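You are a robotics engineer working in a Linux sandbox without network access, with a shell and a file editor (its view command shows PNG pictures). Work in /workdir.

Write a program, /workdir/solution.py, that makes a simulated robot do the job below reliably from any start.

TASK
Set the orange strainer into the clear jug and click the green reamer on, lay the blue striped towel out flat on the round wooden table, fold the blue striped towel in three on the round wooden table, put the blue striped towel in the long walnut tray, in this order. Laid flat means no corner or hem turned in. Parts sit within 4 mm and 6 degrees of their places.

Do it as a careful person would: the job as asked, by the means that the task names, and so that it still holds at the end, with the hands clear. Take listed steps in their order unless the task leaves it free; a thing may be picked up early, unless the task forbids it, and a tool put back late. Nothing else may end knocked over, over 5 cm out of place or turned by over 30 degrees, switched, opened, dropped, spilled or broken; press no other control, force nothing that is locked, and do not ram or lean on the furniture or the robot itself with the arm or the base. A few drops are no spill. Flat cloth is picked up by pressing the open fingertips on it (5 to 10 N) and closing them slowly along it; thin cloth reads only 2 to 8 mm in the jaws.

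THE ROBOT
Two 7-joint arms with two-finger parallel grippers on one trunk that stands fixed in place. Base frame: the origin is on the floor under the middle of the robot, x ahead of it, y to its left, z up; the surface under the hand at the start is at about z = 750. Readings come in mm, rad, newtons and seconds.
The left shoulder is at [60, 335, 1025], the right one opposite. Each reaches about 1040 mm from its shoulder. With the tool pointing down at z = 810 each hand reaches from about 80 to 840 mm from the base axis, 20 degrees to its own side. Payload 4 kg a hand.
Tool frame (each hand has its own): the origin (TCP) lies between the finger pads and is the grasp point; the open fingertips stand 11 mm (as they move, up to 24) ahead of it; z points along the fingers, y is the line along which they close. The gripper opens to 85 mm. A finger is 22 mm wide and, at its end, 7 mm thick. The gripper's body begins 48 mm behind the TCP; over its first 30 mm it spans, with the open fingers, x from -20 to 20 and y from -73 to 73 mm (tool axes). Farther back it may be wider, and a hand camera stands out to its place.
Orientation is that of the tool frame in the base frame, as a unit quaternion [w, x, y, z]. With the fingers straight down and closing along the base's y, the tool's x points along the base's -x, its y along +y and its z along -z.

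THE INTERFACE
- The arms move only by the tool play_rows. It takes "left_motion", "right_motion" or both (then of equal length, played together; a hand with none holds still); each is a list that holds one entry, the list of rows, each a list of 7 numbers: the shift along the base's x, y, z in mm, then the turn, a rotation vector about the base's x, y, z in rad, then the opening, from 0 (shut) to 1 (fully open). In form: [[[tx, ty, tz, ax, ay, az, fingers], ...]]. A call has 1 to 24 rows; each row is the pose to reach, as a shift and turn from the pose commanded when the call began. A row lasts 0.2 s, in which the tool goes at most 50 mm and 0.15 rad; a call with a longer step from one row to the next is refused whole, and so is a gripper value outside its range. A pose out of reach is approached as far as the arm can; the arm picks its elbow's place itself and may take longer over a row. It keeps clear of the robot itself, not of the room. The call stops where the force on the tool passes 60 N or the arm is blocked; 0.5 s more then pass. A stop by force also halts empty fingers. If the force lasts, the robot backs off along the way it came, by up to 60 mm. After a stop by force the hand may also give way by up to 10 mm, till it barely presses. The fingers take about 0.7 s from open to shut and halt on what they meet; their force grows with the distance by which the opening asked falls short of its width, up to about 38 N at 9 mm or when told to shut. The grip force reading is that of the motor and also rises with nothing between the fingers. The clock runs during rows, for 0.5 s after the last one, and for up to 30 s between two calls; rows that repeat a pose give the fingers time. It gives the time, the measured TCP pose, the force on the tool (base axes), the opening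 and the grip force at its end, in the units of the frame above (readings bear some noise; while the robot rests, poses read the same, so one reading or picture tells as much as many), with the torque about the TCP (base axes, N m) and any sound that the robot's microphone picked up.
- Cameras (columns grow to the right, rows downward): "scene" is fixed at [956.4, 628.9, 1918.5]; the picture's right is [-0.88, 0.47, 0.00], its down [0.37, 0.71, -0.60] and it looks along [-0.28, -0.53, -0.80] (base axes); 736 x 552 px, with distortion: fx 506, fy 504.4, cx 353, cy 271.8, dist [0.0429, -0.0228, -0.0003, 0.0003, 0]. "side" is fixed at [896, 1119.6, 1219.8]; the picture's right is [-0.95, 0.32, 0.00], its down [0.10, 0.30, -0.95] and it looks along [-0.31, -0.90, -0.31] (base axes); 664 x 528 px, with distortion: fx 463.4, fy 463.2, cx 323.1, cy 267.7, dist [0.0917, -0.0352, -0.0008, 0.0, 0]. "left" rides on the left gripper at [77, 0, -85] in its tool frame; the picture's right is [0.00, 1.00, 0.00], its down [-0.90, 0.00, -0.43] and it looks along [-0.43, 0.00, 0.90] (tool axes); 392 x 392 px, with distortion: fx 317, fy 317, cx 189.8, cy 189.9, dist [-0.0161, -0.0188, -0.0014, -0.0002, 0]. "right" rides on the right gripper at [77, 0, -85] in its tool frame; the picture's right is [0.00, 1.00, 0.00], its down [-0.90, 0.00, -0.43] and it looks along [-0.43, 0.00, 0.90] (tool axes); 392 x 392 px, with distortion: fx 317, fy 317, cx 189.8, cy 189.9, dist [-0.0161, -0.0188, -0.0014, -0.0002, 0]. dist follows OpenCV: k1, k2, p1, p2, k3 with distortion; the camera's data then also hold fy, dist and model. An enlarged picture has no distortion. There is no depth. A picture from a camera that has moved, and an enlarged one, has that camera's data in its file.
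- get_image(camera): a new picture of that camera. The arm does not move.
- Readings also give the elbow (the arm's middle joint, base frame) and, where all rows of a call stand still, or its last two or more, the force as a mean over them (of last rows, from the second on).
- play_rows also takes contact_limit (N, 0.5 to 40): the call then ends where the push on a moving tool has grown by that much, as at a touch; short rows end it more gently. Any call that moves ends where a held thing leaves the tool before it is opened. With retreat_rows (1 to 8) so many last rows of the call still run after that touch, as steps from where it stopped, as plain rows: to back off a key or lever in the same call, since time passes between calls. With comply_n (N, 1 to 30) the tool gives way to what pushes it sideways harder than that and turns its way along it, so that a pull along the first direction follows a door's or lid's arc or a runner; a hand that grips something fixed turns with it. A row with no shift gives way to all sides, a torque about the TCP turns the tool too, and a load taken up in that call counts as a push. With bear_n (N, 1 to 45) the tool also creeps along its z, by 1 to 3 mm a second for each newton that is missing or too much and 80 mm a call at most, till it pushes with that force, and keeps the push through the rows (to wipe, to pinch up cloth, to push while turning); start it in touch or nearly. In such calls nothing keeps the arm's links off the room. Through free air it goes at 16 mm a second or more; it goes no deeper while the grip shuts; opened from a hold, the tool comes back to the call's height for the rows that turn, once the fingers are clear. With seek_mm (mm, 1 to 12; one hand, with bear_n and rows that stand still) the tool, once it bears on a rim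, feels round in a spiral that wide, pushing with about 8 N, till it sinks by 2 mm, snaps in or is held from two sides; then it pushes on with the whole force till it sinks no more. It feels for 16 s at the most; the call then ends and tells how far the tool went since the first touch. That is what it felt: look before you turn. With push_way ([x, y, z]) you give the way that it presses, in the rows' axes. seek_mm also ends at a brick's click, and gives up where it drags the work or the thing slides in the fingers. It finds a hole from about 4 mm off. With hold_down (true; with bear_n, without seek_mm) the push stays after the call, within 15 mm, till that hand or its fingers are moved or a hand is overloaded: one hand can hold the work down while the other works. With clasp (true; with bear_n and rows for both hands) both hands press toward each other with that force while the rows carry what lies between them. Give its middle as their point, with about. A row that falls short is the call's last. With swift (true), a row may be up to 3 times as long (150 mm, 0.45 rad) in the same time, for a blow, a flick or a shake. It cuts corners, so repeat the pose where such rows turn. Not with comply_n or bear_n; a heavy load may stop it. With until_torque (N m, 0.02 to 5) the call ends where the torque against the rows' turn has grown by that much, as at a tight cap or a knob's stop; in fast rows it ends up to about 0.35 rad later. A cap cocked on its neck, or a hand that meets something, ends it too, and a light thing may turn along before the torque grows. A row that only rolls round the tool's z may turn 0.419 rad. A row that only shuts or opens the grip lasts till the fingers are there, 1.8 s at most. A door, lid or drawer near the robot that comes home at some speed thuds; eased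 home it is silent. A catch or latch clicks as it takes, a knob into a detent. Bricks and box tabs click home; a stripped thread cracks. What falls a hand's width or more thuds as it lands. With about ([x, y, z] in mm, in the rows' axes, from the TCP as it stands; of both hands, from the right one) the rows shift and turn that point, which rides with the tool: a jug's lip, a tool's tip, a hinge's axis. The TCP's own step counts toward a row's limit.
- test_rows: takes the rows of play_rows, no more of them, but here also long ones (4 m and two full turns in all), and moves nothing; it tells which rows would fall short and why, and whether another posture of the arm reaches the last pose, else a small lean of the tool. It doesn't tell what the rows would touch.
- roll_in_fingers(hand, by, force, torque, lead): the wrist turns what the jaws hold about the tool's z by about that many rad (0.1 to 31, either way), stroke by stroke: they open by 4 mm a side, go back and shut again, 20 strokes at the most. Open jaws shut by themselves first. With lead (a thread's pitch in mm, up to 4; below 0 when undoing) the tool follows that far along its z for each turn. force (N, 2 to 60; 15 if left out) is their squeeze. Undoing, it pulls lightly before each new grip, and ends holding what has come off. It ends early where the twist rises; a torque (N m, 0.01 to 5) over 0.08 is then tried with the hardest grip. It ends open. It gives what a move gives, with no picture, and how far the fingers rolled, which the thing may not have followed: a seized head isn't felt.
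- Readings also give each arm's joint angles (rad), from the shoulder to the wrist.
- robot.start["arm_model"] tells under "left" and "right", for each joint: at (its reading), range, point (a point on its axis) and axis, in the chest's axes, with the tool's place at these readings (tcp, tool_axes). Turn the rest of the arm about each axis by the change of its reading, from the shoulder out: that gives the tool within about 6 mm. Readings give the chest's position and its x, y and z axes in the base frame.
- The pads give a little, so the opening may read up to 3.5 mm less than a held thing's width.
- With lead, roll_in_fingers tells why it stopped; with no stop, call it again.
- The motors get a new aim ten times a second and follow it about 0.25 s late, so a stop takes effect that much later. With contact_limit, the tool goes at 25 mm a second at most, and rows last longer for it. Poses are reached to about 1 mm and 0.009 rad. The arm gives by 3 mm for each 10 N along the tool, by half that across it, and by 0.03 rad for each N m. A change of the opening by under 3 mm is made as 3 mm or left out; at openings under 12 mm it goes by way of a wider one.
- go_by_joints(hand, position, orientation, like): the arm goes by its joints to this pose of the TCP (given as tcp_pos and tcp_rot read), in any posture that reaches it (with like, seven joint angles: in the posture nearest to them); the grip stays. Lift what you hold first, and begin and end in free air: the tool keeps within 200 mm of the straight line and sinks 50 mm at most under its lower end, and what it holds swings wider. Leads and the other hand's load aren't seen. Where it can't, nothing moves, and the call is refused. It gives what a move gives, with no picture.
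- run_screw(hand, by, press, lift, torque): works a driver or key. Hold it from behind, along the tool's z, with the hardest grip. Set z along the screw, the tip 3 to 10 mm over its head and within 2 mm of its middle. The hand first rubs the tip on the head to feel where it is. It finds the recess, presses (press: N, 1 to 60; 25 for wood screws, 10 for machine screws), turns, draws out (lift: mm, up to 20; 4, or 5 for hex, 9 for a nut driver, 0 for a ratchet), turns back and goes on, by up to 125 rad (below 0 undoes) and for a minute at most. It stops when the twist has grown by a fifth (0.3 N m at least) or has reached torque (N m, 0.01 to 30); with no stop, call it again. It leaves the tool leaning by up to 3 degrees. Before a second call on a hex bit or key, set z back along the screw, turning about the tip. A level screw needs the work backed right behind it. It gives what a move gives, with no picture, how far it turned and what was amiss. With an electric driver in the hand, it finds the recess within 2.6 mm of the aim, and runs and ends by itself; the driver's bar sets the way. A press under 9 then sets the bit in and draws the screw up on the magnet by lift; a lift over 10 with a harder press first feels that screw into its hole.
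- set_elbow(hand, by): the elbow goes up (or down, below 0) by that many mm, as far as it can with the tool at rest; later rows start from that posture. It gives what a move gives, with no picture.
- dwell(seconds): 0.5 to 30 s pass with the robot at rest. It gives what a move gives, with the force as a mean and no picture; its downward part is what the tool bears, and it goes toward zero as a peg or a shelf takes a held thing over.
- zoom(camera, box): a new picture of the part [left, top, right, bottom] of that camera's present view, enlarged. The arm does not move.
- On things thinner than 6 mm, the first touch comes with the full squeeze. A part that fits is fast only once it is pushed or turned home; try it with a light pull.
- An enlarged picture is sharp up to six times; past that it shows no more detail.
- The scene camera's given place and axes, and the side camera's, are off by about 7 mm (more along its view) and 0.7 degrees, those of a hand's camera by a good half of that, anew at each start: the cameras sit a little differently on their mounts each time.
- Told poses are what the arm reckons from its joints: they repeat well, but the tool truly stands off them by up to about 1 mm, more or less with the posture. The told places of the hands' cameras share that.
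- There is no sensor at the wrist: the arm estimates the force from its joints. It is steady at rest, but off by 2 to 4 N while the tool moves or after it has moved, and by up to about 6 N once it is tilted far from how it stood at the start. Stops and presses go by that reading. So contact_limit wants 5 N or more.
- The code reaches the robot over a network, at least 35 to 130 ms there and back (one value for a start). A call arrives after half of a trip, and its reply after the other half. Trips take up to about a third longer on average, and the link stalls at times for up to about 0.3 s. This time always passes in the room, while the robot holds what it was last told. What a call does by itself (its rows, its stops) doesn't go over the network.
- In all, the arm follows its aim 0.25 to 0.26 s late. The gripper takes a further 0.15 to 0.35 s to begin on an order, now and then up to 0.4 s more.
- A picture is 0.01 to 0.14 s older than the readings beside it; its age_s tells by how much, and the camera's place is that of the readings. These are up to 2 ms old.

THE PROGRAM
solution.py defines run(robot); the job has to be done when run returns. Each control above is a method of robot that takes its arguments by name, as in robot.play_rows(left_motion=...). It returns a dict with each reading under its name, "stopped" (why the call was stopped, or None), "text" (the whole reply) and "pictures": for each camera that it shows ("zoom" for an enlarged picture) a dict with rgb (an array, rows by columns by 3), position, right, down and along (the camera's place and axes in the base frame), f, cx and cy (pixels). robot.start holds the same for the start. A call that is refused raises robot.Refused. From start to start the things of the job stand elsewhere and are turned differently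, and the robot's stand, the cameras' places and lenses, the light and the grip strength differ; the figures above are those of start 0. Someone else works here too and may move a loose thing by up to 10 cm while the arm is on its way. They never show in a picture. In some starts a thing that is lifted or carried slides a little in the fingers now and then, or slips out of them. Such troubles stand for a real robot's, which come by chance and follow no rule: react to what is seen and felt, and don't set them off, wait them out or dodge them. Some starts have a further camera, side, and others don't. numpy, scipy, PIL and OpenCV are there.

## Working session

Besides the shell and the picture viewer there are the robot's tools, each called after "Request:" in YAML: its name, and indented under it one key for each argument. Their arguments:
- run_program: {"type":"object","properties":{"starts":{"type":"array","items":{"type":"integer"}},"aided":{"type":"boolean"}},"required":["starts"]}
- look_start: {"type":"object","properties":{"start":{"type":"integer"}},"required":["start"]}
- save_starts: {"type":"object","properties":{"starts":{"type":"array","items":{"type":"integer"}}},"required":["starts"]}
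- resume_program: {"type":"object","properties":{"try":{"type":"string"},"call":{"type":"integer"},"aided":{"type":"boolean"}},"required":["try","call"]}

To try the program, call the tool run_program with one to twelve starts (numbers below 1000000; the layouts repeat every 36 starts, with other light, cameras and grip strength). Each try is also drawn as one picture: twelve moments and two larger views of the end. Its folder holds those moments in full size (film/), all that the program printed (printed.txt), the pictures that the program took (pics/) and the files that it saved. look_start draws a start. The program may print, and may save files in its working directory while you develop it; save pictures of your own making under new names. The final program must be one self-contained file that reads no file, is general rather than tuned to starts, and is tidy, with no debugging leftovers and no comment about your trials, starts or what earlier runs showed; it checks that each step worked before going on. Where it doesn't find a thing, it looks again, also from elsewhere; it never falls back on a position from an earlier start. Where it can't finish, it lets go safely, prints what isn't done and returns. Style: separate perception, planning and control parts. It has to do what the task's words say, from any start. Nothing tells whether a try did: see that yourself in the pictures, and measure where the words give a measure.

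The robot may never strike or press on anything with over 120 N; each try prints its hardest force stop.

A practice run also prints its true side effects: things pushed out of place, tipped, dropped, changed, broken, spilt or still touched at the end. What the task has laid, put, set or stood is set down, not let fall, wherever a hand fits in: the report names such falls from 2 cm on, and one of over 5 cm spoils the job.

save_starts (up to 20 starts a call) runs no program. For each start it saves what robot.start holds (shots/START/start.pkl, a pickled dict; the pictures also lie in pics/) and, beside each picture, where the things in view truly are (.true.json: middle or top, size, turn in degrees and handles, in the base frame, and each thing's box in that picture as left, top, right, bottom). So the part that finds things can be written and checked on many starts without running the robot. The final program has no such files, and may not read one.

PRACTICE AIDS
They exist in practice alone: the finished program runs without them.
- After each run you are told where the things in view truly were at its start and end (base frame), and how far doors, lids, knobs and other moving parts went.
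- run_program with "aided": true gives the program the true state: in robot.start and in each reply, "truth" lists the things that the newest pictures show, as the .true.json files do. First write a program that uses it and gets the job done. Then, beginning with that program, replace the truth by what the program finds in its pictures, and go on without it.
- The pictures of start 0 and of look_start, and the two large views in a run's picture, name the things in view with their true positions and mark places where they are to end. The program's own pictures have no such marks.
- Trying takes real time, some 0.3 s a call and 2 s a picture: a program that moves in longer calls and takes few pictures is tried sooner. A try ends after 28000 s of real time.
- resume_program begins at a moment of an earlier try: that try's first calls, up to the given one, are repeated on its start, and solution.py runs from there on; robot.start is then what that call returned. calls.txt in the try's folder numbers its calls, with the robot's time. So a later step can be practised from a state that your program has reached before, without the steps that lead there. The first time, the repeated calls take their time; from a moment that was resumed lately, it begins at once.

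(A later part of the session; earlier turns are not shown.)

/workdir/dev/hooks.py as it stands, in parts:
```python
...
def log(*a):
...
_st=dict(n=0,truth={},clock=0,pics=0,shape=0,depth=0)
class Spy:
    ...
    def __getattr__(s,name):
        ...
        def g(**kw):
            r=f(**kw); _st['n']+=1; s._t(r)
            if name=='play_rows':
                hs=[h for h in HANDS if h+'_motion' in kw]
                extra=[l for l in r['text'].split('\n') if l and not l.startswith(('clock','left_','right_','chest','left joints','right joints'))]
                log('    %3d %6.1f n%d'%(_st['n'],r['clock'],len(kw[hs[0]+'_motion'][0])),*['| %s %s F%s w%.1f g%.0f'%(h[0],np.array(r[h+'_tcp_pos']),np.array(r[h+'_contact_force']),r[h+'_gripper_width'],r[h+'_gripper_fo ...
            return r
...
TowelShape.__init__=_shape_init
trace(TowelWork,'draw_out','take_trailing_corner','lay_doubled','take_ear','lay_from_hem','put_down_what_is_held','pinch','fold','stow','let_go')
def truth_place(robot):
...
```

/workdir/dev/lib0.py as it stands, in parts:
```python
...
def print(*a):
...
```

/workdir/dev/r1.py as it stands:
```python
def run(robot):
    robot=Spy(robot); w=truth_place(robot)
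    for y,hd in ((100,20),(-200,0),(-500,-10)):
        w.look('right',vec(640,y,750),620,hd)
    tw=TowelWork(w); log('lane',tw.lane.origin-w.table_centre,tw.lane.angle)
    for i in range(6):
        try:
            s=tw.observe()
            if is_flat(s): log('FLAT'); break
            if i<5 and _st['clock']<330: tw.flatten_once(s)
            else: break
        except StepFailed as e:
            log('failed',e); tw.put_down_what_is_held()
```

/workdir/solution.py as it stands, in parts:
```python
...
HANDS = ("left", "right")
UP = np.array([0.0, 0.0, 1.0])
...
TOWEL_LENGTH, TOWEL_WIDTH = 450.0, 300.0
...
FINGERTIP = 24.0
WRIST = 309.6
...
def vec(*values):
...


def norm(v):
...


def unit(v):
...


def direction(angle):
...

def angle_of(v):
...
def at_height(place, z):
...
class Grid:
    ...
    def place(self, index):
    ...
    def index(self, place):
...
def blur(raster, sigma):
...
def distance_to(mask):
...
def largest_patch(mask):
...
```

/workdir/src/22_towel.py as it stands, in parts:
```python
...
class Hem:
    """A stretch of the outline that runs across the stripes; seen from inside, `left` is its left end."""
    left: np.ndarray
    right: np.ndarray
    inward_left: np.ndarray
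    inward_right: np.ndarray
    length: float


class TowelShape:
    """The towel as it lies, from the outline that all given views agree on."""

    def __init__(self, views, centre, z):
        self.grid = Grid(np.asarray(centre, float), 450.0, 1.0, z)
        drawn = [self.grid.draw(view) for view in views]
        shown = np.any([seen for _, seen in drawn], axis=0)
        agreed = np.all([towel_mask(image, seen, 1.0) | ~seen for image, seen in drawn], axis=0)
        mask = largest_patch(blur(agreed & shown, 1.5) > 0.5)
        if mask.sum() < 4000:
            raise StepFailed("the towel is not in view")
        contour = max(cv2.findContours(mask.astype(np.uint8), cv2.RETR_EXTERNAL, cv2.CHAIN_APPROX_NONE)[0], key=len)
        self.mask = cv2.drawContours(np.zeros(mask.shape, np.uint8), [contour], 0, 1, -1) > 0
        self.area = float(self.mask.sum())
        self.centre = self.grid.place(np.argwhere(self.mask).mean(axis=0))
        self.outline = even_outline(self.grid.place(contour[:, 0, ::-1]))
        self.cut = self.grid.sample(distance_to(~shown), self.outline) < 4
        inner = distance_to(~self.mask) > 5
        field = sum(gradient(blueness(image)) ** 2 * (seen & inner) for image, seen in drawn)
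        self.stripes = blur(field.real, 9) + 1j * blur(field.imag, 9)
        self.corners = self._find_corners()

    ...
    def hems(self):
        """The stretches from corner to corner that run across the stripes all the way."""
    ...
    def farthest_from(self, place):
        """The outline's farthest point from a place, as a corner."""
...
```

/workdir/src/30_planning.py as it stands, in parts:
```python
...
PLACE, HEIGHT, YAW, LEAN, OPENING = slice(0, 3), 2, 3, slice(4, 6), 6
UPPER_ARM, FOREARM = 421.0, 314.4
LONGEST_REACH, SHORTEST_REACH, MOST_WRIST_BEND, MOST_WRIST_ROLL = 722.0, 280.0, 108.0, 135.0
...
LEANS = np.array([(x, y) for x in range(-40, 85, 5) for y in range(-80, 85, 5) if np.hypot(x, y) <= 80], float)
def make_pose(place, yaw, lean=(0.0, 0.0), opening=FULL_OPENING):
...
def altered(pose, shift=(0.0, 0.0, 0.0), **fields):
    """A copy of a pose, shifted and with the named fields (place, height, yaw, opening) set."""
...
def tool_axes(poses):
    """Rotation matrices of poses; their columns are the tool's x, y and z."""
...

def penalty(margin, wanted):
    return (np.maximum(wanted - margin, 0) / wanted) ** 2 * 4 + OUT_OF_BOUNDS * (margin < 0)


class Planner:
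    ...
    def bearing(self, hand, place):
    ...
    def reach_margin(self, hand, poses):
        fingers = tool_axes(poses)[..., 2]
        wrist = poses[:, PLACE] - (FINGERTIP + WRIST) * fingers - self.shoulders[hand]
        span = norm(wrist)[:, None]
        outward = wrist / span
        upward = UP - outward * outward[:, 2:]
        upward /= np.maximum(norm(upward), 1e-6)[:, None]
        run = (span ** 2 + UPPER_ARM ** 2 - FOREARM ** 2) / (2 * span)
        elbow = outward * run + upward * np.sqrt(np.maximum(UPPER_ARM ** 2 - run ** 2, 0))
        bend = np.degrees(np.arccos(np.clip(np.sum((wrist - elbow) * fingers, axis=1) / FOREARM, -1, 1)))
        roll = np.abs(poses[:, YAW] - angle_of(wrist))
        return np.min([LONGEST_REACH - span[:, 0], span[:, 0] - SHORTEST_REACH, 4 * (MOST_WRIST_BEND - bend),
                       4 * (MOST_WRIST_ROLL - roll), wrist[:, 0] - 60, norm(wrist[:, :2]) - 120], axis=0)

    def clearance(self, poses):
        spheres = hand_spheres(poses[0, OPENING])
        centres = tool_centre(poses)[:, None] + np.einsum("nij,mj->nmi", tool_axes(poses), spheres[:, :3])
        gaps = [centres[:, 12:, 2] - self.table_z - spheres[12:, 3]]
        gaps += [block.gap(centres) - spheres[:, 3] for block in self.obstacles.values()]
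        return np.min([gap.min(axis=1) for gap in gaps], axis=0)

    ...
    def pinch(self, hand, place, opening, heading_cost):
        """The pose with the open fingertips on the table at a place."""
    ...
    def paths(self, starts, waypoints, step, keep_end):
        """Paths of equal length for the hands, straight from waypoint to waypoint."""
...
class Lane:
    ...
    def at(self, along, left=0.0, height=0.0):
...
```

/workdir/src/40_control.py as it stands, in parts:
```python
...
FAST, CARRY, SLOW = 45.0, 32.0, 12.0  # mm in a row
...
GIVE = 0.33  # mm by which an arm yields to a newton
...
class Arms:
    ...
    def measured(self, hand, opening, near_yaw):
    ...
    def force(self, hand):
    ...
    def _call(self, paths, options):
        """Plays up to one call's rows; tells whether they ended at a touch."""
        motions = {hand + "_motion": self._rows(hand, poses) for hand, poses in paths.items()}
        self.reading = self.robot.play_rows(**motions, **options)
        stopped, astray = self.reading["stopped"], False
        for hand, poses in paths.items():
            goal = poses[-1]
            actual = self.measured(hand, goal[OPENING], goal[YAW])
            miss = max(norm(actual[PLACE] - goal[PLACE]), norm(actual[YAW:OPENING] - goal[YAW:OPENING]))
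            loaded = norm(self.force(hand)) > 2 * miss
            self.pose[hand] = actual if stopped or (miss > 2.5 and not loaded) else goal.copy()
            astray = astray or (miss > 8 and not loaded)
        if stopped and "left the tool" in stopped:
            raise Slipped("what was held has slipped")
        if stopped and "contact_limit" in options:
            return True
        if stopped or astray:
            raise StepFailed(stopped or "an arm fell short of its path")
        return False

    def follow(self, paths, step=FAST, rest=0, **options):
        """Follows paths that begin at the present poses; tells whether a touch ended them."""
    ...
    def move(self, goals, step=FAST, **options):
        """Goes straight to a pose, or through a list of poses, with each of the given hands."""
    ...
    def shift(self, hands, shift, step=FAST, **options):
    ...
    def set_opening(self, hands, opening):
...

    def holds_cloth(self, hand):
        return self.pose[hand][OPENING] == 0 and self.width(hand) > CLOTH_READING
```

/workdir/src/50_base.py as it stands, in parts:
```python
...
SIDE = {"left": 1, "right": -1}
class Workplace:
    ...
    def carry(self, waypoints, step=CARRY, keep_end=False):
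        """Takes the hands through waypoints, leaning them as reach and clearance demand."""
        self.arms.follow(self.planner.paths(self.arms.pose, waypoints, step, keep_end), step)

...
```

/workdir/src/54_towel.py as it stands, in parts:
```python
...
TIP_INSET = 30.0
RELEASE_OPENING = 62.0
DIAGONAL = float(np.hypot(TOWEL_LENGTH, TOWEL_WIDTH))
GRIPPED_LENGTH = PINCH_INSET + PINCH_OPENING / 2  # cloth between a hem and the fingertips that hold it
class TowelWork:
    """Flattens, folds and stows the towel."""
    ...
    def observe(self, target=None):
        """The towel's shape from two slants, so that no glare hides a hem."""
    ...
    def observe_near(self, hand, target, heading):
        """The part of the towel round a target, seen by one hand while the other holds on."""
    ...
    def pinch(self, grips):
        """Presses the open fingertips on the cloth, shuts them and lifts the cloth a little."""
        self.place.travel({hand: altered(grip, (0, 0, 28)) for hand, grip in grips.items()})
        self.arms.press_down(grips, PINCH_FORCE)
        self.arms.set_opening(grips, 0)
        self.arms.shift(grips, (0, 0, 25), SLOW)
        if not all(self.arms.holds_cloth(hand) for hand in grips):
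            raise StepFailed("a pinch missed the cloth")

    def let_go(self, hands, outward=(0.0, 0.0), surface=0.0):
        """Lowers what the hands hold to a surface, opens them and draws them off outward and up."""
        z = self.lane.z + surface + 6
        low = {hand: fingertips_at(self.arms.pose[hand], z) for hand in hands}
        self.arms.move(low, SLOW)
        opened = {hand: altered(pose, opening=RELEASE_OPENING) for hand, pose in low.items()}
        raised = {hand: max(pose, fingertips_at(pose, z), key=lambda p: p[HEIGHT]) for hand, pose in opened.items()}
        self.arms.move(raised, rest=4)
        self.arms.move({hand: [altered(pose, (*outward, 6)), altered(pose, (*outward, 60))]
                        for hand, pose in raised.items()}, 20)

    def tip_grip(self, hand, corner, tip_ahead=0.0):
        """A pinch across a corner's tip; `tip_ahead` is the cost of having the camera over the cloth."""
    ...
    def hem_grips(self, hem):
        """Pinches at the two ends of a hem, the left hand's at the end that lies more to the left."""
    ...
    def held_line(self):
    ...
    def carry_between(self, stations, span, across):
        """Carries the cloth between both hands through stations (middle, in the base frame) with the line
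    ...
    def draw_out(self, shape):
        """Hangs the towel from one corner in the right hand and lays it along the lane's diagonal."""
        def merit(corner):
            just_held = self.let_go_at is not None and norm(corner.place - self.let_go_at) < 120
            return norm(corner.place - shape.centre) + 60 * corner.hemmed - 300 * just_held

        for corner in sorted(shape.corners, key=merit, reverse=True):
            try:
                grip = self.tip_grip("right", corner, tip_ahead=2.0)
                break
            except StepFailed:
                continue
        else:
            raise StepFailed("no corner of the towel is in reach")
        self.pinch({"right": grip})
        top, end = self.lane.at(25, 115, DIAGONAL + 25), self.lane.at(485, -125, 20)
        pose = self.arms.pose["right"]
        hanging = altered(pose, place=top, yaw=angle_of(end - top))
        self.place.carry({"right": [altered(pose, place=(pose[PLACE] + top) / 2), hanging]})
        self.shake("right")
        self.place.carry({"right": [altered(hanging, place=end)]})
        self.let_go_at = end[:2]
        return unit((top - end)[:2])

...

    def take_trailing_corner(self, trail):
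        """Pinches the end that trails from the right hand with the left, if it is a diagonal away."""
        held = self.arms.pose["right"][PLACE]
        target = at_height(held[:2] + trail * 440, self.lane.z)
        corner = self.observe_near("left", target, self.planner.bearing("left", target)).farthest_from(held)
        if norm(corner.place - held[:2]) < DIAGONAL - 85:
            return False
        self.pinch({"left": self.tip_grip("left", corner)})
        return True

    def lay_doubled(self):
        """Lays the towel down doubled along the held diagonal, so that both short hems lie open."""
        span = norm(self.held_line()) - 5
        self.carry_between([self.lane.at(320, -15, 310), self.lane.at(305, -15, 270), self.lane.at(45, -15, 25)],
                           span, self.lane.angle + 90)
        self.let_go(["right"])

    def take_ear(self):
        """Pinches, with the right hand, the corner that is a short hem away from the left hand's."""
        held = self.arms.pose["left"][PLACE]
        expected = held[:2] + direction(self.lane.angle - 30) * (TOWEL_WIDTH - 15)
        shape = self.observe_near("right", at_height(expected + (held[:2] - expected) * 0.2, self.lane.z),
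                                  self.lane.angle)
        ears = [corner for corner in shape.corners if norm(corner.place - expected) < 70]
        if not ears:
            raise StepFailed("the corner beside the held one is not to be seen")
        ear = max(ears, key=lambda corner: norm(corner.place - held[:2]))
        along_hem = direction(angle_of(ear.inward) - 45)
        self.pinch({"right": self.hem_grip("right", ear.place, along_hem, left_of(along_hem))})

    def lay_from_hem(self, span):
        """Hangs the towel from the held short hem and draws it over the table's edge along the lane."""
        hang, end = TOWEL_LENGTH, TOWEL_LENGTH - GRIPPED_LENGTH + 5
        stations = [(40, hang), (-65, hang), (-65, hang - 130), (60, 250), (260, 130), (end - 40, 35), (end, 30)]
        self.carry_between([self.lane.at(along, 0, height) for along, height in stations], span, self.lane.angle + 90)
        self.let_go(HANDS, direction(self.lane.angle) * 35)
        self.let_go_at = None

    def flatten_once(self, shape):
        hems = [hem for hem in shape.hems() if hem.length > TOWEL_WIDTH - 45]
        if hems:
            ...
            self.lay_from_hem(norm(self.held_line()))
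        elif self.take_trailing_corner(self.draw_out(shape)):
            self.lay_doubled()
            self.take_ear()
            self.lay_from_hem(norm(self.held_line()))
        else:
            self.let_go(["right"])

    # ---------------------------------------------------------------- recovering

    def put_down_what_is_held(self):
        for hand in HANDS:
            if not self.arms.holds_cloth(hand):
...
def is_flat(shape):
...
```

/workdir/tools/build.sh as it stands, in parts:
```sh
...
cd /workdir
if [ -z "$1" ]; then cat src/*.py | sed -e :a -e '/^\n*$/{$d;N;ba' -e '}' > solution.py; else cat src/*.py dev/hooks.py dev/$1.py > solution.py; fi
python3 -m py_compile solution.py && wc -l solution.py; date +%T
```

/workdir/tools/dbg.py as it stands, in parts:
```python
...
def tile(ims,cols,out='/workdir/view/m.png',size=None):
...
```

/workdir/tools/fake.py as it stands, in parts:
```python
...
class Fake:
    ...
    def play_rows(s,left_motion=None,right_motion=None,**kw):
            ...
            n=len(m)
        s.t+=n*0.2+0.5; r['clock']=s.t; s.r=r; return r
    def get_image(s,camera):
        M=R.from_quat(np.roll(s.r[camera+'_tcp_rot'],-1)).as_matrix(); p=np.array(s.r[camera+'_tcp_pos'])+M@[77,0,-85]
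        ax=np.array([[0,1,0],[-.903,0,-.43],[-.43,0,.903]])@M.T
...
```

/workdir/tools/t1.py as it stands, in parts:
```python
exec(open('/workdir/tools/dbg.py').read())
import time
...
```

View /workdir/view/m.png

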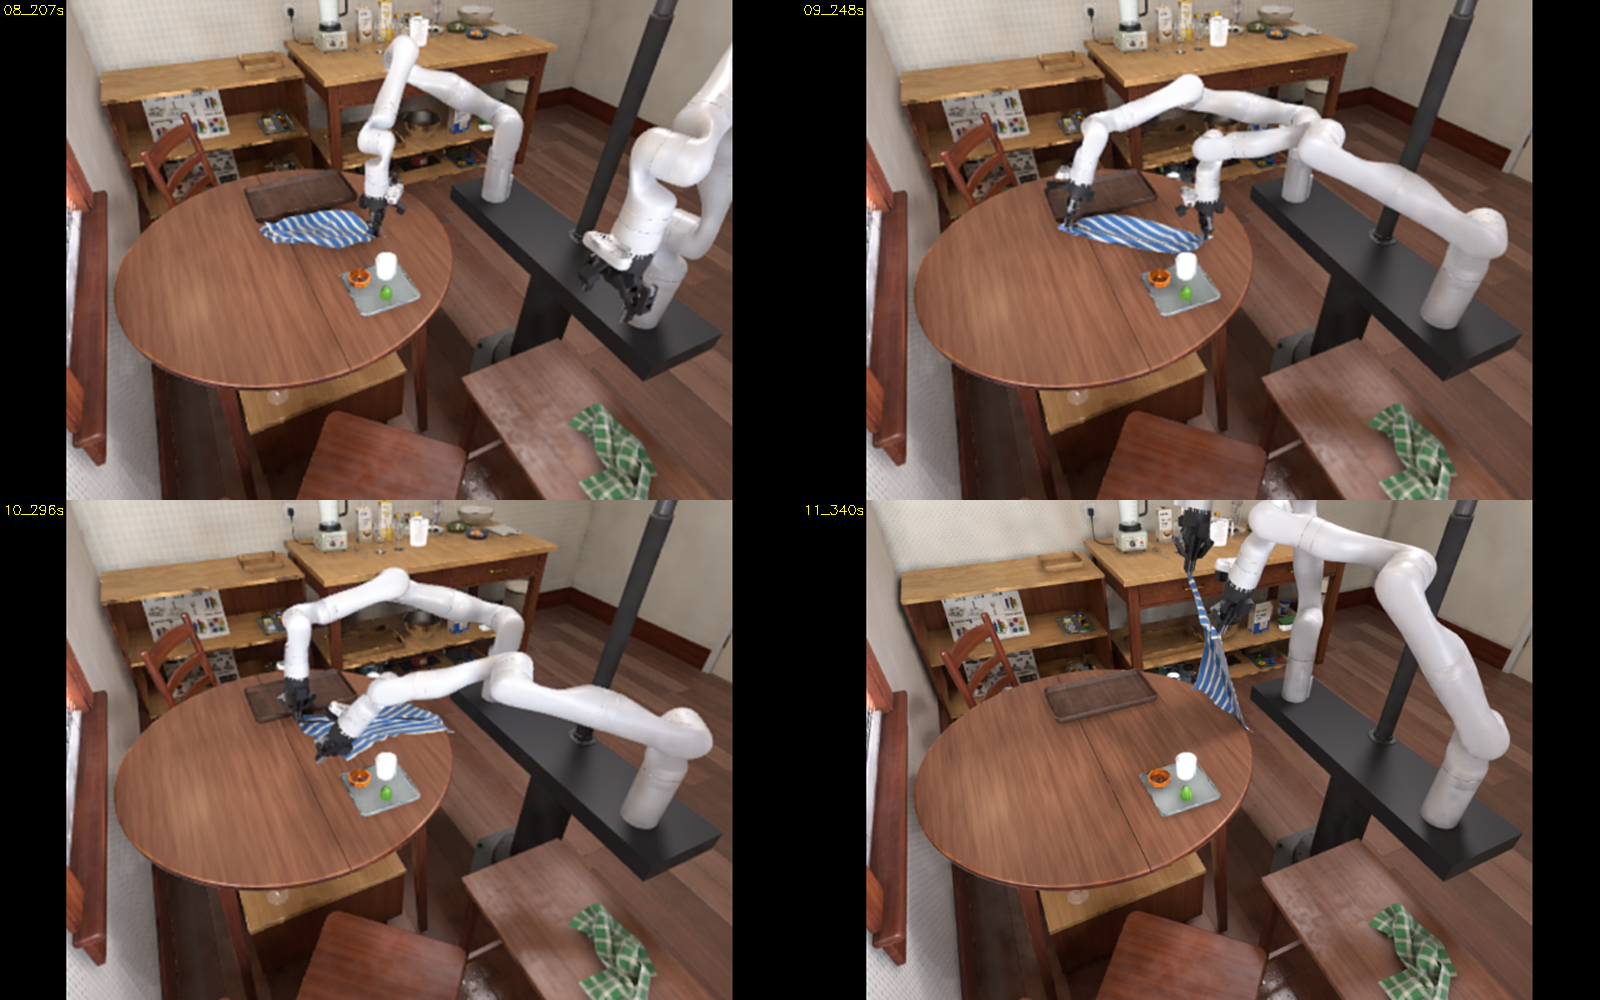

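```bash
cd /workdir && python3 - <<'EOF'
import re
def sub(f,a,b,cnt=1):
    s=open(f).read(); assert a in s,(f,a); open(f,'w').write(s.replace(a,b,cnt))
# --- control
sub('src/40_control.py','''        stopped, astray = self.reading["stopped"], False
        for hand, poses in paths.items():
            goal = poses[-1]
            actual = self.measured(hand, goal[OPENING], goal[YAW])
            miss = max(norm(actual[PLACE] - goal[PLACE]), norm(actual[YAW:OPENING] - goal[YAW:OPENING]))
            loaded = norm(self.force(hand)) > 2 * miss
            self.pose[hand] = actual if stopped or (miss > 2.5 and not loaded) else goal.copy()
            astray = astray or (miss > 8 and not loaded)
''','''        stopped, fell_short, miss = self.reading["stopped"], "out of reach" in self.reading["text"], 0.0
        for hand, poses in paths.items():
            goal = poses[-1]
            actual = self.measured(hand, goal[OPENING], goal[YAW])
            miss = max(miss, norm(actual[:OPENING] - goal[:OPENING]))
            self.pose[hand] = actual if stopped or fell_short else goal.copy()
''')
sub('src/40_control.py','if stopped or astray:','if stopped or miss > (6 if fell_short else 16):')
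sub('src/40_control.py','''    def holds_cloth''','''    def raise_elbow(self, hand):
        """Brings an elbow that has drifted aside back over its arm, where the planner counts on it."""
        sag = arm_joints(self.shoulders[hand], self.pose[hand][None])[0][0, 2] - self.reading[hand + "_elbow"][2]
        if sag > 30:
            self.reading = self.robot.set_elbow(hand=hand, by=float(sag))

    def holds_cloth''')
# --- planning
sub('src/30_planning.py','''def penalty(''','''def arm_joints(shoulder, poses):
    """Places of the raised elbow and of the wrist for poses."""
    wrist = poses[:, PLACE] - (FINGERTIP + WRIST) * tool_axes(poses)[..., 2] - shoulder
    span = norm(wrist)[:, None]
    outward = wrist / span
    upward = UP - outward * outward[:, 2:]
    upward /= np.maximum(norm(upward), 1e-6)[:, None]
    run = (span ** 2 + UPPER_ARM ** 2 - FOREARM ** 2) / (2 * span)
    return shoulder + outward * run + upward * np.sqrt(np.maximum(UPPER_ARM ** 2 - run ** 2, 0)), shoulder + wrist


def penalty(''')
s=open('src/30_planning.py').read()
a=s.index('        fingers = tool_axes(poses)[..., 2]\n        wrist = poses'); b=s.index('    def clearance')
s=s[:a]+'''        elbow, wrist = arm_joints(self.shoulders[hand], poses)
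        forearm, arm = (wrist - elbow) / FOREARM, wrist - self.shoulders[hand]
        bend = np.degrees(np.arccos(np.clip(np.sum(forearm * tool_axes(poses)[..., 2], axis=1), -1, 1)))
        roll = np.abs(poses[:, YAW] - angle_of(arm))
        return np.min([LONGEST_REACH - norm(arm), norm(arm) - SHORTEST_REACH, 4 * (MOST_WRIST_BEND - bend),
                       4 * (MOST_WRIST_ROLL - roll), arm[:, 0] - 60, norm(arm[:, :2]) - 120], axis=0)

    def reaches(self, hand, place):
        poses = np.tile(make_pose(place, self.bearing(hand, place), opening=0), (len(LEANS), 1))
        poses[:, LEAN] = LEANS
        return self.reach_margin(hand, poses).max() > 15

'''+s[b:]
open('src/30_planning.py','w').write(s)
sub('src/50_base.py','''        self.arms.follow(self.planner.paths(''','''        for hand in waypoints:
            self.arms.raise_elbow(hand)
        self.arms.follow(self.planner.paths(''')
# --- towel perception
sub('src/22_towel.py','''        mask = largest_patch(blur(agreed & shown, 1.5) > 0.5)
''','''        mask = blur(agreed & shown, 1.5) > 0.5
        mask = largest_patch(distance_to(distance_to(mask) > 7) > 7)
''')
sub('src/22_towel.py','''    length: float


class''','''    length: float

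    @property
    def middle(self):
        return (self.left + self.right) / 2


class''')
# --- towel work
s=open('src/54_towel.py').read()
s=s.replace('''        self.arms.set_opening(grips, 0)
        self.arms.shift(grips, (0, 0, 25), SLOW)
''','''        self.arms.set_opening(grips, GATHERED_OPENING)
        eased = {hand: altered(self.arms.pose[hand], (0, 0, GIVE * self.arms.force(hand)[2])) for hand in grips}
        self.arms.move({hand: [pose, altered(pose, opening=0)] for hand, pose in eased.items()})
        self.arms.shift(grips, (0, 0, 25), SLOW)
''').replace('RELEASE_OPENING = 62.0','GATHERED_OPENING, RELEASE_OPENING = 13.0, 62.0')
s=s.replace('''        self.arms.move({hand: [altered(pose, (*outward, 6)), altered(pose, (*outward, 60))]
                        for hand, pose in raised.items()}, 20)
''','''        self.place.carry({hand: [altered(pose, (*outward, 8)), altered(pose, (*outward, 60))]
                          for hand, pose in raised.items()}, 20)
        self.let_go_at = np.mean([pose[:2] for pose in low.values()], axis=0)
''')
a=s.index('    def take_trailing_corner'); b=s.index('    # ---------------------------------------------------------------- recovering')
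s=s[:a]+'''    def take_trailing_corner(self, trail):
        """Pinches the end that trails from the right hand with the left, if it is far enough for a corner."""
        held = self.arms.pose["right"][PLACE]
        target = at_height(held[:2] + trail * 440, self.lane.z)
        corner = self.observe_near("left", target, self.planner.bearing("left", target)).farthest_from(held)
        if norm(corner.place - held[:2]) < 380:
            return False
        self.pinch({"left": self.tip_grip("left", corner)})
        return True

    def spread(self, most):
        """Draws the hands apart till the cloth between them is taut, and eases it again."""
        line = self.held_line()
        apart = unit(line) * max(most - norm(line), 1) / 2
        if self.arms.move({hand: altered(self.arms.pose[hand], SIDE[hand] * apart) for hand in HANDS},
                          step=5, contact_limit=5):
            return norm(self.held_line()) - 14
        return norm(self.held_line()) - 4

    def lay_doubled(self):
        """Lays the towel down doubled along the held diagonal, so that both short hems lie open."""
        across = self.lane.angle + 90
        self.carry_between([self.lane.at(335, -15, 310)], norm(self.held_line()) - 5, across)
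        span = self.spread(490)
        self.carry_between([self.lane.at(325, -15, 270), self.lane.at(50, -15, 25)], span, across)
        self.let_go(HANDS)
        self.let_go_at = None

    def lay_outward(self):
        """Hangs the towel from the held short hem and draws it over the table's edge along the lane."""
        hang, end = TOWEL_LENGTH, TOWEL_LENGTH - GRIPPED_LENGTH + 5
        stations = [(40, hang), (-65, hang), (-65, hang - 130), (60, 250), (260, 130), (end - 40, 35), (end, 30)]
        self.carry_between([self.lane.at(along, 0, height) for along, height in stations],
                           norm(self.held_line()), self.lane.angle + 90)
        self.let_go(HANDS, direction(self.lane.angle) * 35)

    def lay_inward(self):
        """Hangs the towel from the held short hem over the lane's far end and lays it toward the robot."""
        hang, span = TOWEL_LENGTH, norm(self.held_line())
        far = next(along for along in range(540, 0, -10) if all(
            self.planner.reaches(hand, self.lane.at(along, SIDE[hand] * span / 2, hang)) for hand in HANDS))
        end = np.clip(far - TOWEL_LENGTH - 20, -10, GRIPPED_LENGTH)
        stations = [(250, hang + 15), (far, hang), (far - 5, hang - 30), (far - 230, 170), (end + 40, 35), (end, 30)]
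        self.carry_between([self.lane.at(along, 0, height) for along, height in stations], span, self.lane.angle + 90)
        self.let_go(HANDS, direction(self.lane.angle) * -35)

    def choose_hem(self, shape):
        """The best short hem that both hands can pinch, with those pinches; the one last held comes last."""
        def merit(hem):
            just_held = self.let_go_at is not None and norm(hem.middle - self.let_go_at) < 120
            return min(hem.length, TOWEL_WIDTH - 10) - 70 * just_held + 0.02 * hem.middle[0]

        for hem in sorted((hem for hem in shape.hems() if hem.length > 200), key=merit, reverse=True):
            try:
                return hem, self.hem_grips(hem)
            except StepFailed:
                continue
        return None, None

    def flatten_once(self, shape):
        """Does the next thing that opens the towel; returns where to look for it afterwards."""
        hem, grips = self.choose_hem(shape)
        if hem:
            faces_outward = unit(hem.inward_left + hem.inward_right) @ direction(self.lane.angle) < -0.8
            self.pinch(grips)
            self.lay_outward() if faces_outward else self.lay_inward()
        elif self.take_trailing_corner(self.draw_out(shape)):
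            self.lay_doubled()
            return self.lane.at(90)
        else:
            self.let_go(["right"])
        return self.lane.at(200)

'''+s[b:]
s=s.replace('''        self.let_go_at = end[:2]
''','')
open('src/54_towel.py','w').write(s)
# --- hooks
sub('dev/hooks.py',"w%.1f g%.0f'%(h[0],np.array(r[h+'_tcp_pos']),np.array(r[h+'_contact_force']),r[h+'_gripper_width'],r[h+'_gripper_force'])","w%.1f g%.0f s%.0f'%(h[0],np.array(r[h+'_tcp_pos']),np.array(r[h+'_contact_force']),r[h+'_gripper_width'],r[h+'_gripper_force'],swivel(r,h))")
sub('dev/hooks.py',"            return r\n        return g\ndef towel_truth","""                if extra and 'CONTACT' not in str(extra) and 'as was asked' not in str(extra): log('      J',*[np.degrees(r[h+'_joint angles']).round() for h in HANDS],*[np.array(r[h+'_elbow']) for h in HANDS])
            elif name=='set_elbow': log('    %3d %6.1f elbow %s %.0f -> s%.0f'%(_st['n'],r['clock'],kw['hand'],kw['by'],swivel(r,kw['hand'])),r['stopped'] or '')
            return r
        return g
def swivel(r,h):
    S=vec(60,335*SIDE[h],1025); z=Rotation.from_quat(np.roll(r[h+'_tcp_rot'],-1)).as_matrix()[:,2]
    u=unit(np.array(r[h+'_tcp_pos'])-WRIST*z-S); up=unit(UP-u*u[2]); e=np.array(r[h+'_elbow'])-S
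    return np.degrees(np.arctan2(e@np.cross(up,u),e@up))
def towel_truth""")
sub('dev/hooks.py',"'take_ear','lay_from_hem'","'lay_outward','lay_inward','spread'")
open('dev/r1.py','w').write('''def run(robot):
    robot=Spy(robot); w=truth_place(robot)
    tw=TowelWork(w); log('lane',tw.lane.origin-w.table_centre,tw.lane.angle); tgt=None
    for i in range(8):
        try:
            s=tw.observe(tgt); tgt=None
            if is_flat(s): log('FLAT'); break
            if i<7 and _st['clock']<260: tgt=tw.flatten_once(s)
            else: break
        except StepFailed as e:
            log('failed',e); tw.put_down_what_is_held()
''')
sub('tools/fake.py',"    def get_image","    def set_elbow(s,hand,by): return s.r\n    def get_image")
EOF
tools/build.sh r1; cd /tmp/f && cat > t.py <<'EOF'
import sys,time; sys.path[:0]=['/workdir','/workdir/tools']
import solution as S,fake
from solution import *
for n in map(int,sys.argv[1:]):
    t=time.time(); rb=S.Spy(fake.Fake(n)); w=S.truth_place(rb)
    tw=TowelWork(w); s=tw.observe(); print(n,'flat',is_flat(s),s.area/135000,tw.lane.origin-w.table_centre,tw.lane.angle)
    tw.flatten_once(s); print('t',rb._r.t,time.time()-t)
    tw.flatten_once(s); print('t',rb._r.t,time.time()-t)
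    tr=tw.draw_out(s)
    print(tw.take_trailing_corner(tr))
    tw.lay_doubled()
    tw.put_down_what_is_held(); print('t',rb._r.t,time.time()-t)
EOF
python3 t.py 1 12; grep -A8 lay_inward log.txt | cut -c1-200
```

```text
1043 solution.py
15:42:43
1 flat True 0.9910222222222222 [-435.   10.] 0.0
t 41.900000000000006 8.132307767868042
t 72.20000000000003 10.98089075088501
True
t 138.20000000000005 14.357134580612183
12 flat True 0.9924444444444445 [-435.   10.] 0.0
t 41.7 5.588422060012817
t 71.70000000000003 8.20552945137024
True
t 134.00000000000006 12.307564496994019
>> lay_inward call 34 t57
     35   60.9 n17 | l [ 568.9  -36.8 1235.2] F[0 0 0] w2.4 g0 s49 | r [ 571.2 -299.1 1236.8] F[0 0 0] w2.4 g0 s10
     36   64.6 n16 | l [ 702.1  -38.8 1055.8] F[0 0 0] w2.4 g0 s43 | r [ 706.1 -299.1 1057.3] F[0 0 0] w2.4 g0 s5
     37   68.3 n16 | l [338.9 -40.8 803.8] F[0 0 0] w2.4 g0 s37 | r [ 341.  -299.1  804. ] F[0 0 0] w2.4 g0 s0
>> let_go call 37 t68
     38   69.2 n2 | l [338.9 -40.8 781.1] F[0 0 0] w2.4 g0 s37 | r [ 341.  -299.1  780.3] F[0 0 0] w2.4 g0 s0
     39   70.7 n5 | l [338.9 -40.8 781.1] F[0 0 0] w62.0 g0 s37 | r [ 341.  -299.1  780.3] F[0 0 0] w62.0 g0 s0
     40   72.2 n5 | l [303.9 -40.8 841.1] F[0 0 0] w62.0 g0 s36 | r [ 310.2 -299.1  839.9] F[0 0 0] w62.0 g0 s1
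>> draw_out call 40 t72
--
>> lay_inward call 114 t58
    115   62.9 n23 | l [ 848.9 -229.1 1205.6] F[0 0 0] w2.4 g0 s7 | r [ 850.2 -499.5 1216.1] F[0 0 0] w2.4 g0 s-37
    116   67.8 n22 | l [ 393.9 -238.4  803.3] F[0 0 0] w2.4 g0 s15 | r [ 395.9 -499.5  803.9] F[0 0 0] w2.4 g0 s-19
>> let_go call 116 t68
    117   68.7 n2 | l [ 393.9 -238.4  782.3] F[0 0 0] w2.4 g0 s15 | r [ 395.9 -499.5  780.7] F[0 0 0] w2.4 g0 s-18
    118   70.2 n5 | l [ 393.9 -238.4  782.3] F[0 0 0] w62.0 g0 s15 | r [ 395.9 -499.5  780.7] F[0 0 0] w62.0 g0 s-18
    119   71.7 n5 | l [ 358.9 -238.4  842.3] F[0 0 0] w62.0 g0 s17 | r [ 360.9 -499.5  840.7] F[0 0 0] w62.0 g0 s-20
>> draw_out call 119 t72
>> pinch call 119 t72
```

Request:
run_program:
  starts: [1,12,24,13,3,0,2,7]
  aided: true

```text
start 1: the program ran to its end; ended at 306 s after 114 calls; force stops 0; side effects: none; picture: runs/023_start1/film.png
truly, at the start (base frame, mm): press jug middle [516.0, 59.0, 784.0], turned -90.0 degrees; press strainer middle [601.0, 59.0, 767.0], turned -90.0 degrees; reamer middle [556.0, 144.0, 776.0], turned -90.0 degrees; blue striped towel middle [486.0, -168.0, 770.0], its own corners [[376.0, -125.0, 756.0], [385.0, -233.0, 753.0], [514.0, -195.0, 780.0], [583.0, -105.0, 751.0]], 24% lying open; round wooden table top [733.0, -181.0, 750.0], turned -90.0 degrees; long walnut tray inside top [621.0, -456.0, 755.0], turned -90.0 degrees; press tray middle [556.0, 99.0, 756.0], turned -90.0 degrees; long walnut tray middle [621.0, -456.0, 762.0], turned -90.0 degrees
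truly, at the end (base frame, mm): press jug middle [516.0, 59.0, 784.0], turned -90.0 degrees; press strainer middle [601.0, 59.0, 767.0], turned -90.0 degrees; reamer middle [556.0, 144.0, 776.0], turned -90.0 degrees; blue striped towel middle [517.0, -181.0, 751.0], its own corners [[311.0, -319.0, 751.0], [309.0, -32.0, 751.0], [736.0, -37.0, 751.0], [732.0, -329.0, 751.0]], 98% lying open; round wooden table top [733.0, -181.0, 750.0], turned -90.0 degrees; long walnut tray inside top [621.0, -456.0, 755.0], turned -90.0 degrees

start 12: the program ran to its end; ended at 187 s after 67 calls; force stops 0; side effects: none; picture: runs/023_start12/film.png
truly, at the start (base frame, mm): press jug middle [616.0, -141.0, 784.0], turned -90.0 degrees; press strainer middle [701.0, -141.0, 767.0], turned -90.0 degrees; reamer middle [656.0, -56.0, 776.0], turned -90.0 degrees; blue striped towel middle [586.0, -368.0, 770.0], its own corners [[476.0, -325.0, 756.0], [485.0, -433.0, 753.0], [614.0, -395.0, 780.0], [683.0, -305.0, 751.0]], 24% lying open; round wooden table top [833.0, -381.0, 750.0], turned -90.0 degrees; long walnut tray inside top [721.0, -656.0, 755.0], turned -90.0 degrees; press tray middle [656.0, -101.0, 756.0], turned -90.0 degrees
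truly, at the end (base frame, mm): press jug middle [616.0, -141.0, 784.0], turned -90.0 degrees; press strainer middle [701.0, -141.0, 767.0], turned -90.0 degrees; reamer middle [656.0, -56.0, 776.0], turned -90.0 degrees; blue striped towel middle [624.0, -363.0, 751.0], its own corners [[407.0, -505.0, 763.0], [406.0, -219.0, 757.0], [843.0, -225.0, 751.0], [824.0, -513.0, 753.0]], 99% lying open; round wooden table top [833.0, -381.0, 750.0], turned -90.0 degrees; long walnut tray inside top [721.0, -656.0, 755.0], turned -90.0 degrees; checked napkin middle [348.0, 536.0, 619.0], its own corners [[449.0, 600.0, 601.0], [445.0, 515.0, 601.0], [367.0, 398.0, 601.0], [273.0, 579.0, 605.0]], 29% lying open

start 24: the program ran to its end; ended at 190 s after 65 calls; force stops 0; side effects: none; picture: runs/023_start24/film.png
truly, at the start (base frame, mm): press jug middle [666.0, 59.0, 784.0], turned -90.0 degrees; press strainer middle [751.0, 59.0, 767.0], turned -90.0 degrees; reamer middle [706.0, 144.0, 776.0], turned -90.0 degrees; blue striped towel middle [636.0, -168.0, 770.0], its own corners [[526.0, -125.0, 756.0], [535.0, -233.0, 753.0], [664.0, -195.0, 780.0], [733.0, -105.0, 751.0]], 24% lying open; round wooden table top [883.0, -181.0, 750.0], turned -90.0 degrees; long walnut tray inside top [771.0, -456.0, 755.0], turned -90.0 degrees; press tray middle [706.0, 99.0, 756.0], turned -90.0 degrees
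truly, at the end (base frame, mm): press jug middle [666.0, 59.0, 784.0], turned -90.0 degrees; press strainer middle [751.0, 59.0, 767.0], turned -90.0 degrees; reamer middle [706.0, 144.0, 776.0], turned -90.0 degrees; blue striped towel middle [679.0, -172.0, 752.0], its own corners [[461.0, -323.0, 751.0], [455.0, -36.0, 751.0], [896.0, -26.0, 760.0], [884.0, -297.0, 757.0]], 98% lying open; round wooden table top [883.0, -181.0, 750.0], turned -90.0 degrees; long walnut tray inside top [771.0, -456.0, 755.0], turned -90.0 degrees

start 13: the program ran to its end; ended at 286 s after 98 calls; force stops 0; side effects: none; picture: runs/023_start13/film.png
truly, at the start (base frame, mm): press jug middle [666.0, 9.0, 784.0], turned -90.0 degrees; press strainer middle [751.0, 9.0, 767.0], turned -90.0 degrees; reamer middle [706.0, 94.0, 776.0], turned -90.0 degrees; blue striped towel middle [636.0, -218.0, 770.0], its own corners [[526.0, -175.0, 756.0], [535.0, -283.0, 753.0], [664.0, -245.0, 780.0], [733.0, -155.0, 751.0]], 24% lying open; round wooden table top [883.0, -231.0, 750.0], turned -90.0 degrees; long walnut tray inside top [771.0, -506.0, 755.0], turned -90.0 degrees
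truly, at the end (base frame, mm): press jug middle [666.0, 9.0, 784.0], turned -90.0 degrees; press strainer middle [751.0, 9.0, 767.0], turned -90.0 degrees; reamer middle [706.0, 94.0, 776.0], turned -90.0 degrees; blue striped towel middle [628.0, -197.0, 752.0], its own corners [[459.0, -337.0, 779.0], [435.0, -98.0, 776.0], [843.0, -46.0, 754.0], [838.0, -336.0, 761.0]], 90% lying open; round wooden table top [883.0, -231.0, 750.0], turned -90.0 degrees; long walnut tray inside top [771.0, -506.0, 755.0], turned -90.0 degrees

start 3: the program ran to its end; ended at 294 s after 107 calls; force stops 0; side effects: none; picture: runs/023_start3/film.png
truly, at the start (base frame, mm): press jug middle [616.0, -91.0, 784.0], turned -90.0 degrees; press strainer middle [701.0, -91.0, 767.0], turned -90.0 degrees; reamer middle [656.0, -6.0, 776.0], turned -90.0 degrees; blue striped towel middle [586.0, -318.0, 770.0], its own corners [[476.0, -275.0, 756.0], [485.0, -383.0, 753.0], [614.0, -345.0, 780.0], [683.0, -255.0, 751.0]], 24% lying open; round wooden table top [833.0, -331.0, 750.0], turned -90.0 degrees; long walnut tray inside top [721.0, -606.0, 755.0], turned -90.0 degrees; press tray middle [656.0, -51.0, 756.0], turned -90.0 degrees
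truly, at the end (base frame, mm): press jug middle [616.0, -91.0, 784.0], turned -90.0 degrees; press strainer middle [701.0, -91.0, 767.0], turned -90.0 degrees; reamer middle [656.0, -6.0, 776.0], turned -90.0 degrees; blue striped towel middle [631.0, -335.0, 751.0], its own corners [[419.0, -487.0, 751.0], [407.0, -195.0, 751.0], [845.0, -191.0, 751.0], [845.0, -477.0, 751.0]], 97% lying open; round wooden table top [833.0, -331.0, 750.0], turned -90.0 degrees; long walnut tray inside top [721.0, -606.0, 755.0], turned -90.0 degrees; checked napkin middle [348.0, 586.0, 619.0], its own corners [[449.0, 650.0, 601.0], [445.0, 565.0, 601.0], [367.0, 448.0, 601.0], [273.0, 629.0, 605.0]], 29% lying open

start 0: the program crashed; ended at 189 s after 63 calls; force stops 0; side effects: none; picture: runs/023_start0/film.png
truly, at the start (base frame, mm): press jug middle [566.0, -41.0, 784.0], turned -90.0 degrees; press strainer middle [651.0, -41.0, 767.0], turned -90.0 degrees; reamer middle [606.0, 44.0, 776.0], turned -90.0 degrees; blue striped towel middle [536.0, -268.0, 770.0], its own corners [[426.0, -225.0, 756.0], [435.0, -333.0, 753.0], [564.0, -295.0, 780.0], [633.0, -205.0, 751.0]], 24% lying open; round wooden table top [783.0, -281.0, 750.0], turned -90.0 degrees; long walnut tray inside top [671.0, -556.0, 755.0], turned -90.0 degrees; press tray middle [606.0, -1.0, 756.0], turned -90.0 degrees
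truly, at the end (base frame, mm): press jug middle [566.0, -41.0, 784.0], turned -90.0 degrees; press strainer middle [651.0, -41.0, 767.0], turned -90.0 degrees; reamer middle [606.0, 44.0, 776.0], turned -90.0 degrees; blue striped towel middle [496.0, -265.0, 752.0], its own corners [[283.0, -405.0, 762.0], [298.0, -116.0, 751.0], [715.0, -143.0, 751.0], [707.0, -398.0, 751.0]], 90% lying open; round wooden table top [783.0, -281.0, 750.0], turned -90.0 degrees; long walnut tray inside top [671.0, -556.0, 755.0], turned -90.0 degrees; press tray middle [606.0, -1.0, 756.0], turned -90.0 degrees; long walnut tray middle [671.0, -556.0, 762.0], turned -90.0 degrees
~~~^^^^^^^^^^^^^^^^^^^^^^^^^^^^^^^^^^^^^^^^^^^^^^^^^^^^^^^^^^^^^^^^
                       norm(self.held_line()), self.lane.angle + 90)
                       ^^^^^^^^^^^^^^^^^^^^^^^^^^^^^^^^^^^^^^^^^^^^^
  File "solution.py", line 832, in carry_between
    self.place.carry(waypoints)
    ~~~~~~~~~~~~~~~~^^^^^^^^^^^
  File "solution.py", line 709, in carry
    self.arms.follow(self.planner.paths(self.arms.pose, waypoints, step, keep_end), step)
    ~~~~~~~~~~~~~~~~^^^^^^^^^^^^^^^^^^^^^^^^^^^^^^^^^^^^^^^^^^^^^^^^^^^^^^^^^^^^^^^^^^^^^
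  File "solution.py", line 651, in follow
    if self._call({hand: path[rows] for hand, path in paths.items()}, options):
       ~~~~~~~~~~^^^^^^^^^^^^^^^^^^^^^^^^^^^^^^^^^^^^^^^^^^^^^^^^^^^^^^^^^^^^^
  File "solution.py", line 642, in _call
    raise StepFailed(stopped or "an arm fell short of its path")
<run_path>.StepFailed: stopped in row 16 (left hand): the arm was blocked; the commanded pose is now the measured one

During handling of the above exception, another exception occurred:

Traceback (most recent call last):
  File "solution.py", line 1043, in run
    log('failed',e); tw.put_down_what_is_held()
                     ~~~~~~~~~~~~~~~~~~~~~~~~^^
  File "solution.py", line 1005, in g
    try: r=f(self,*a,**k)
           ~^^^^^^^^^^^^^
  File "solution.py", line 957, in put_down_what_is_held
    self.let_go(holding)
    ~~~~~~~~~~~^^^^^^^^^
  File "solution.py", line 1005, in g
    try: r=f(self,*a,**k)
           ~^^^^^^^^^^^^^
  File "solution.py", line 788, in let_go
    self.arms.move(raised, rest=4)
    ~~~~~~~~~~~~~~^^^^^^^^^^^^^^^^
  File "solution.py", line 657, in move
    return self.follow({hand: np.vstack([self.pose[hand], goal]) for hand, goal in goals.items()},
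           ~~~~~~~~~~~^^^^^^^^^^^^^^^^^^^^^^^^^^^^^^^^^^^^^^^^^^^^^^^^^^^^^^^^^^^^^^^^^^^^^^^^^^^^
  File "solution.py", line 651, in follow
    if self._call({hand: path[rows] for hand, path in paths.items()}, options):
       ~~~~~~~~~~^^^^^^^^^^^^^^^^^^^^^^^^^^^^^^^^^^^^^^^^^^^^^^^^^^^^^^^^^^^^^
  File "solution.py", line 642, in _call
    raise StepFailed(stopped or "an arm fell short of its path")
<run_path>.StepFailed: an arm fell short of its path

start 2: the program ran to its end; ended at 291 s after 105 calls; force stops 0; side effects: none; picture: runs/023_start2/film.png
truly, at the start (base frame, mm): press jug middle [616.0, -41.0, 784.0], turned -90.0 degrees; press strainer middle [701.0, -41.0, 767.0], turned -90.0 degrees; reamer middle [656.0, 44.0, 776.0], turned -90.0 degrees; blue striped towel middle [586.0, -268.0, 770.0], its own corners [[476.0, -225.0, 756.0], [485.0, -333.0, 753.0], [614.0, -295.0, 780.0], [683.0, -205.0, 751.0]], 24% lying open; round wooden table top [833.0, -281.0, 750.0], turned -90.0 degrees; long walnut tray inside top [721.0, -556.0, 755.0], turned -90.0 degrees; press tray middle [656.0, -1.0, 756.0], turned -90.0 degrees
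truly, at the end (base frame, mm): press jug middle [616.0, -41.0, 784.0], turned -90.0 degrees; press strainer middle [701.0, -41.0, 767.0], turned -90.0 degrees; reamer middle [656.0, 44.0, 776.0], turned -90.0 degrees; blue striped towel middle [637.0, -286.0, 752.0], its own corners [[433.0, -446.0, 751.0], [410.0, -156.0, 753.0], [847.0, -134.0, 751.0], [829.0, -416.0, 759.0]], 96% lying open; round wooden table top [833.0, -281.0, 750.0], turned -90.0 degrees; long walnut tray inside top [721.0, -556.0, 755.0], turned -90.0 degrees

start 7: the program crashed; ended at 236 s after 90 calls; force stops 0; side effects: none; picture: runs/023_start7/film.png
truly, at the start (base frame, mm): press jug middle [566.0, 9.0, 784.0], turned -90.0 degrees; press strainer middle [651.0, 9.0, 767.0], turned -90.0 degrees; reamer middle [606.0, 94.0, 776.0], turned -90.0 degrees; blue striped towel middle [536.0, -218.0, 770.0], its own corners [[426.0, -175.0, 756.0], [435.0, -283.0, 753.0], [564.0, -245.0, 780.0], [633.0, -155.0, 751.0]], 24% lying open; round wooden table top [783.0, -231.0, 750.0], turned -90.0 degrees; long walnut tray inside top [671.0, -506.0, 755.0], turned -90.0 degrees; press tray middle [606.0, 49.0, 756.0], turned -90.0 degrees
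truly, at the end (base frame, mm): press jug middle [566.0, 9.0, 784.0], turned -90.0 degrees; press strainer middle [651.0, 9.0, 767.0], turned -90.0 degrees; reamer middle [606.0, 94.0, 776.0], turned -90.0 degrees; blue striped towel middle [436.0, -153.0, 757.0], its own corners [[592.0, -320.0, 751.0], [383.0, -393.0, 751.0], [498.0, -35.0, 751.0], [414.0, -22.0, 751.0]], 52% lying open; round wooden table top [783.0, -231.0, 750.0], turned -90.0 degrees; long walnut tray inside top [671.0, -506.0, 755.0], turned -90.0 degrees; long walnut tray middle [671.0, -506.0, 762.0], turned -90.0 degrees; press tray middle [606.0, 49.0, 756.0], turned -90.0 degrees
.pinch(grips)
    ~~~~~~~~~~^^^^^^^
  File "solution.py", line 1005, in g
    try: r=f(self,*a,**k)
           ~^^^^^^^^^^^^^
  File "solution.py", line 772, in pinch
    self.place.travel({hand: altered(grip, (0, 0, 28)) for hand, grip in grips.items()})
    ~~~~~~~~~~~~~~~~~^^^^^^^^^^^^^^^^^^^^^^^^^^^^^^^^^^^^^^^^^^^^^^^^^^^^^^^^^^^^^^^^^^^
  File "solution.py", line 718, in travel
    self.carry(waypoints, FAST, keep_end=True)
    ~~~~~~~~~~^^^^^^^^^^^^^^^^^^^^^^^^^^^^^^^^
  File "solution.py", line 709, in carry
    self.arms.follow(self.planner.paths(self.arms.pose, waypoints, step, keep_end), step)
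    ~~~~~~~~~~~~~~~~^^^^^^^^^^^^^^^^^^^^^^^^^^^^^^^^^^^^^^^^^^^^^^^^^^^^^^^^^^^^^^^^^^^^^
  File "solution.py", line 651, in follow
    if self._call({hand: path[rows] for hand, path in paths.items()}, options):
       ~~~~~~~~~~^^^^^^^^^^^^^^^^^^^^^^^^^^^^^^^^^^^^^^^^^^^^^^^^^^^^^^^^^^^^^
  File "solution.py", line 642, in _call
    raise StepFailed(stopped or "an arm fell short of its path")
<run_path>.StepFailed: an arm fell short of its path

During handling of the above exception, another exception occurred:

Traceback (most recent call last):
  File "solution.py", line 1043, in run
    log('failed',e); tw.put_down_what_is_held()
                     ~~~~~~~~~~~~~~~~~~~~~~~~^^
  File "solution.py", line 1005, in g
    try: r=f(self,*a,**k)
           ~^^^^^^^^^^^^^
  File "solution.py", line 948, in put_down_what_is_held
    self.place.travel({hand: self.place.rest_pose(hand)})
    ~~~~~~~~~~~~~~~~~^^^^^^^^^^^^^^^^^^^^^^^^^^^^^^^^^^^^
  File "solution.py", line 718, in travel
    self.carry(waypoints, FAST, keep_end=True)
    ~~~~~~~~~~^^^^^^^^^^^^^^^^^^^^^^^^^^^^^^^^
  File "solution.py", line 709, in carry
    self.arms.follow(self.planner.paths(self.arms.pose, waypoints, step, keep_end), step)
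    ~~~~~~~~~~~~~~~~^^^^^^^^^^^^^^^^^^^^^^^^^^^^^^^^^^^^^^^^^^^^^^^^^^^^^^^^^^^^^^^^^^^^^
  File "solution.py", line 651, in follow
    if self._call({hand: path[rows] for hand, path in paths.items()}, options):
       ~~~~~~~~~~^^^^^^^^^^^^^^^^^^^^^^^^^^^^^^^^^^^^^^^^^^^^^^^^^^^^^^^^^^^^^
  File "solution.py", line 642, in _call
    raise StepFailed(stopped or "an arm fell short of its path")
<run_path>.StepFailed: an arm fell short of its path
```

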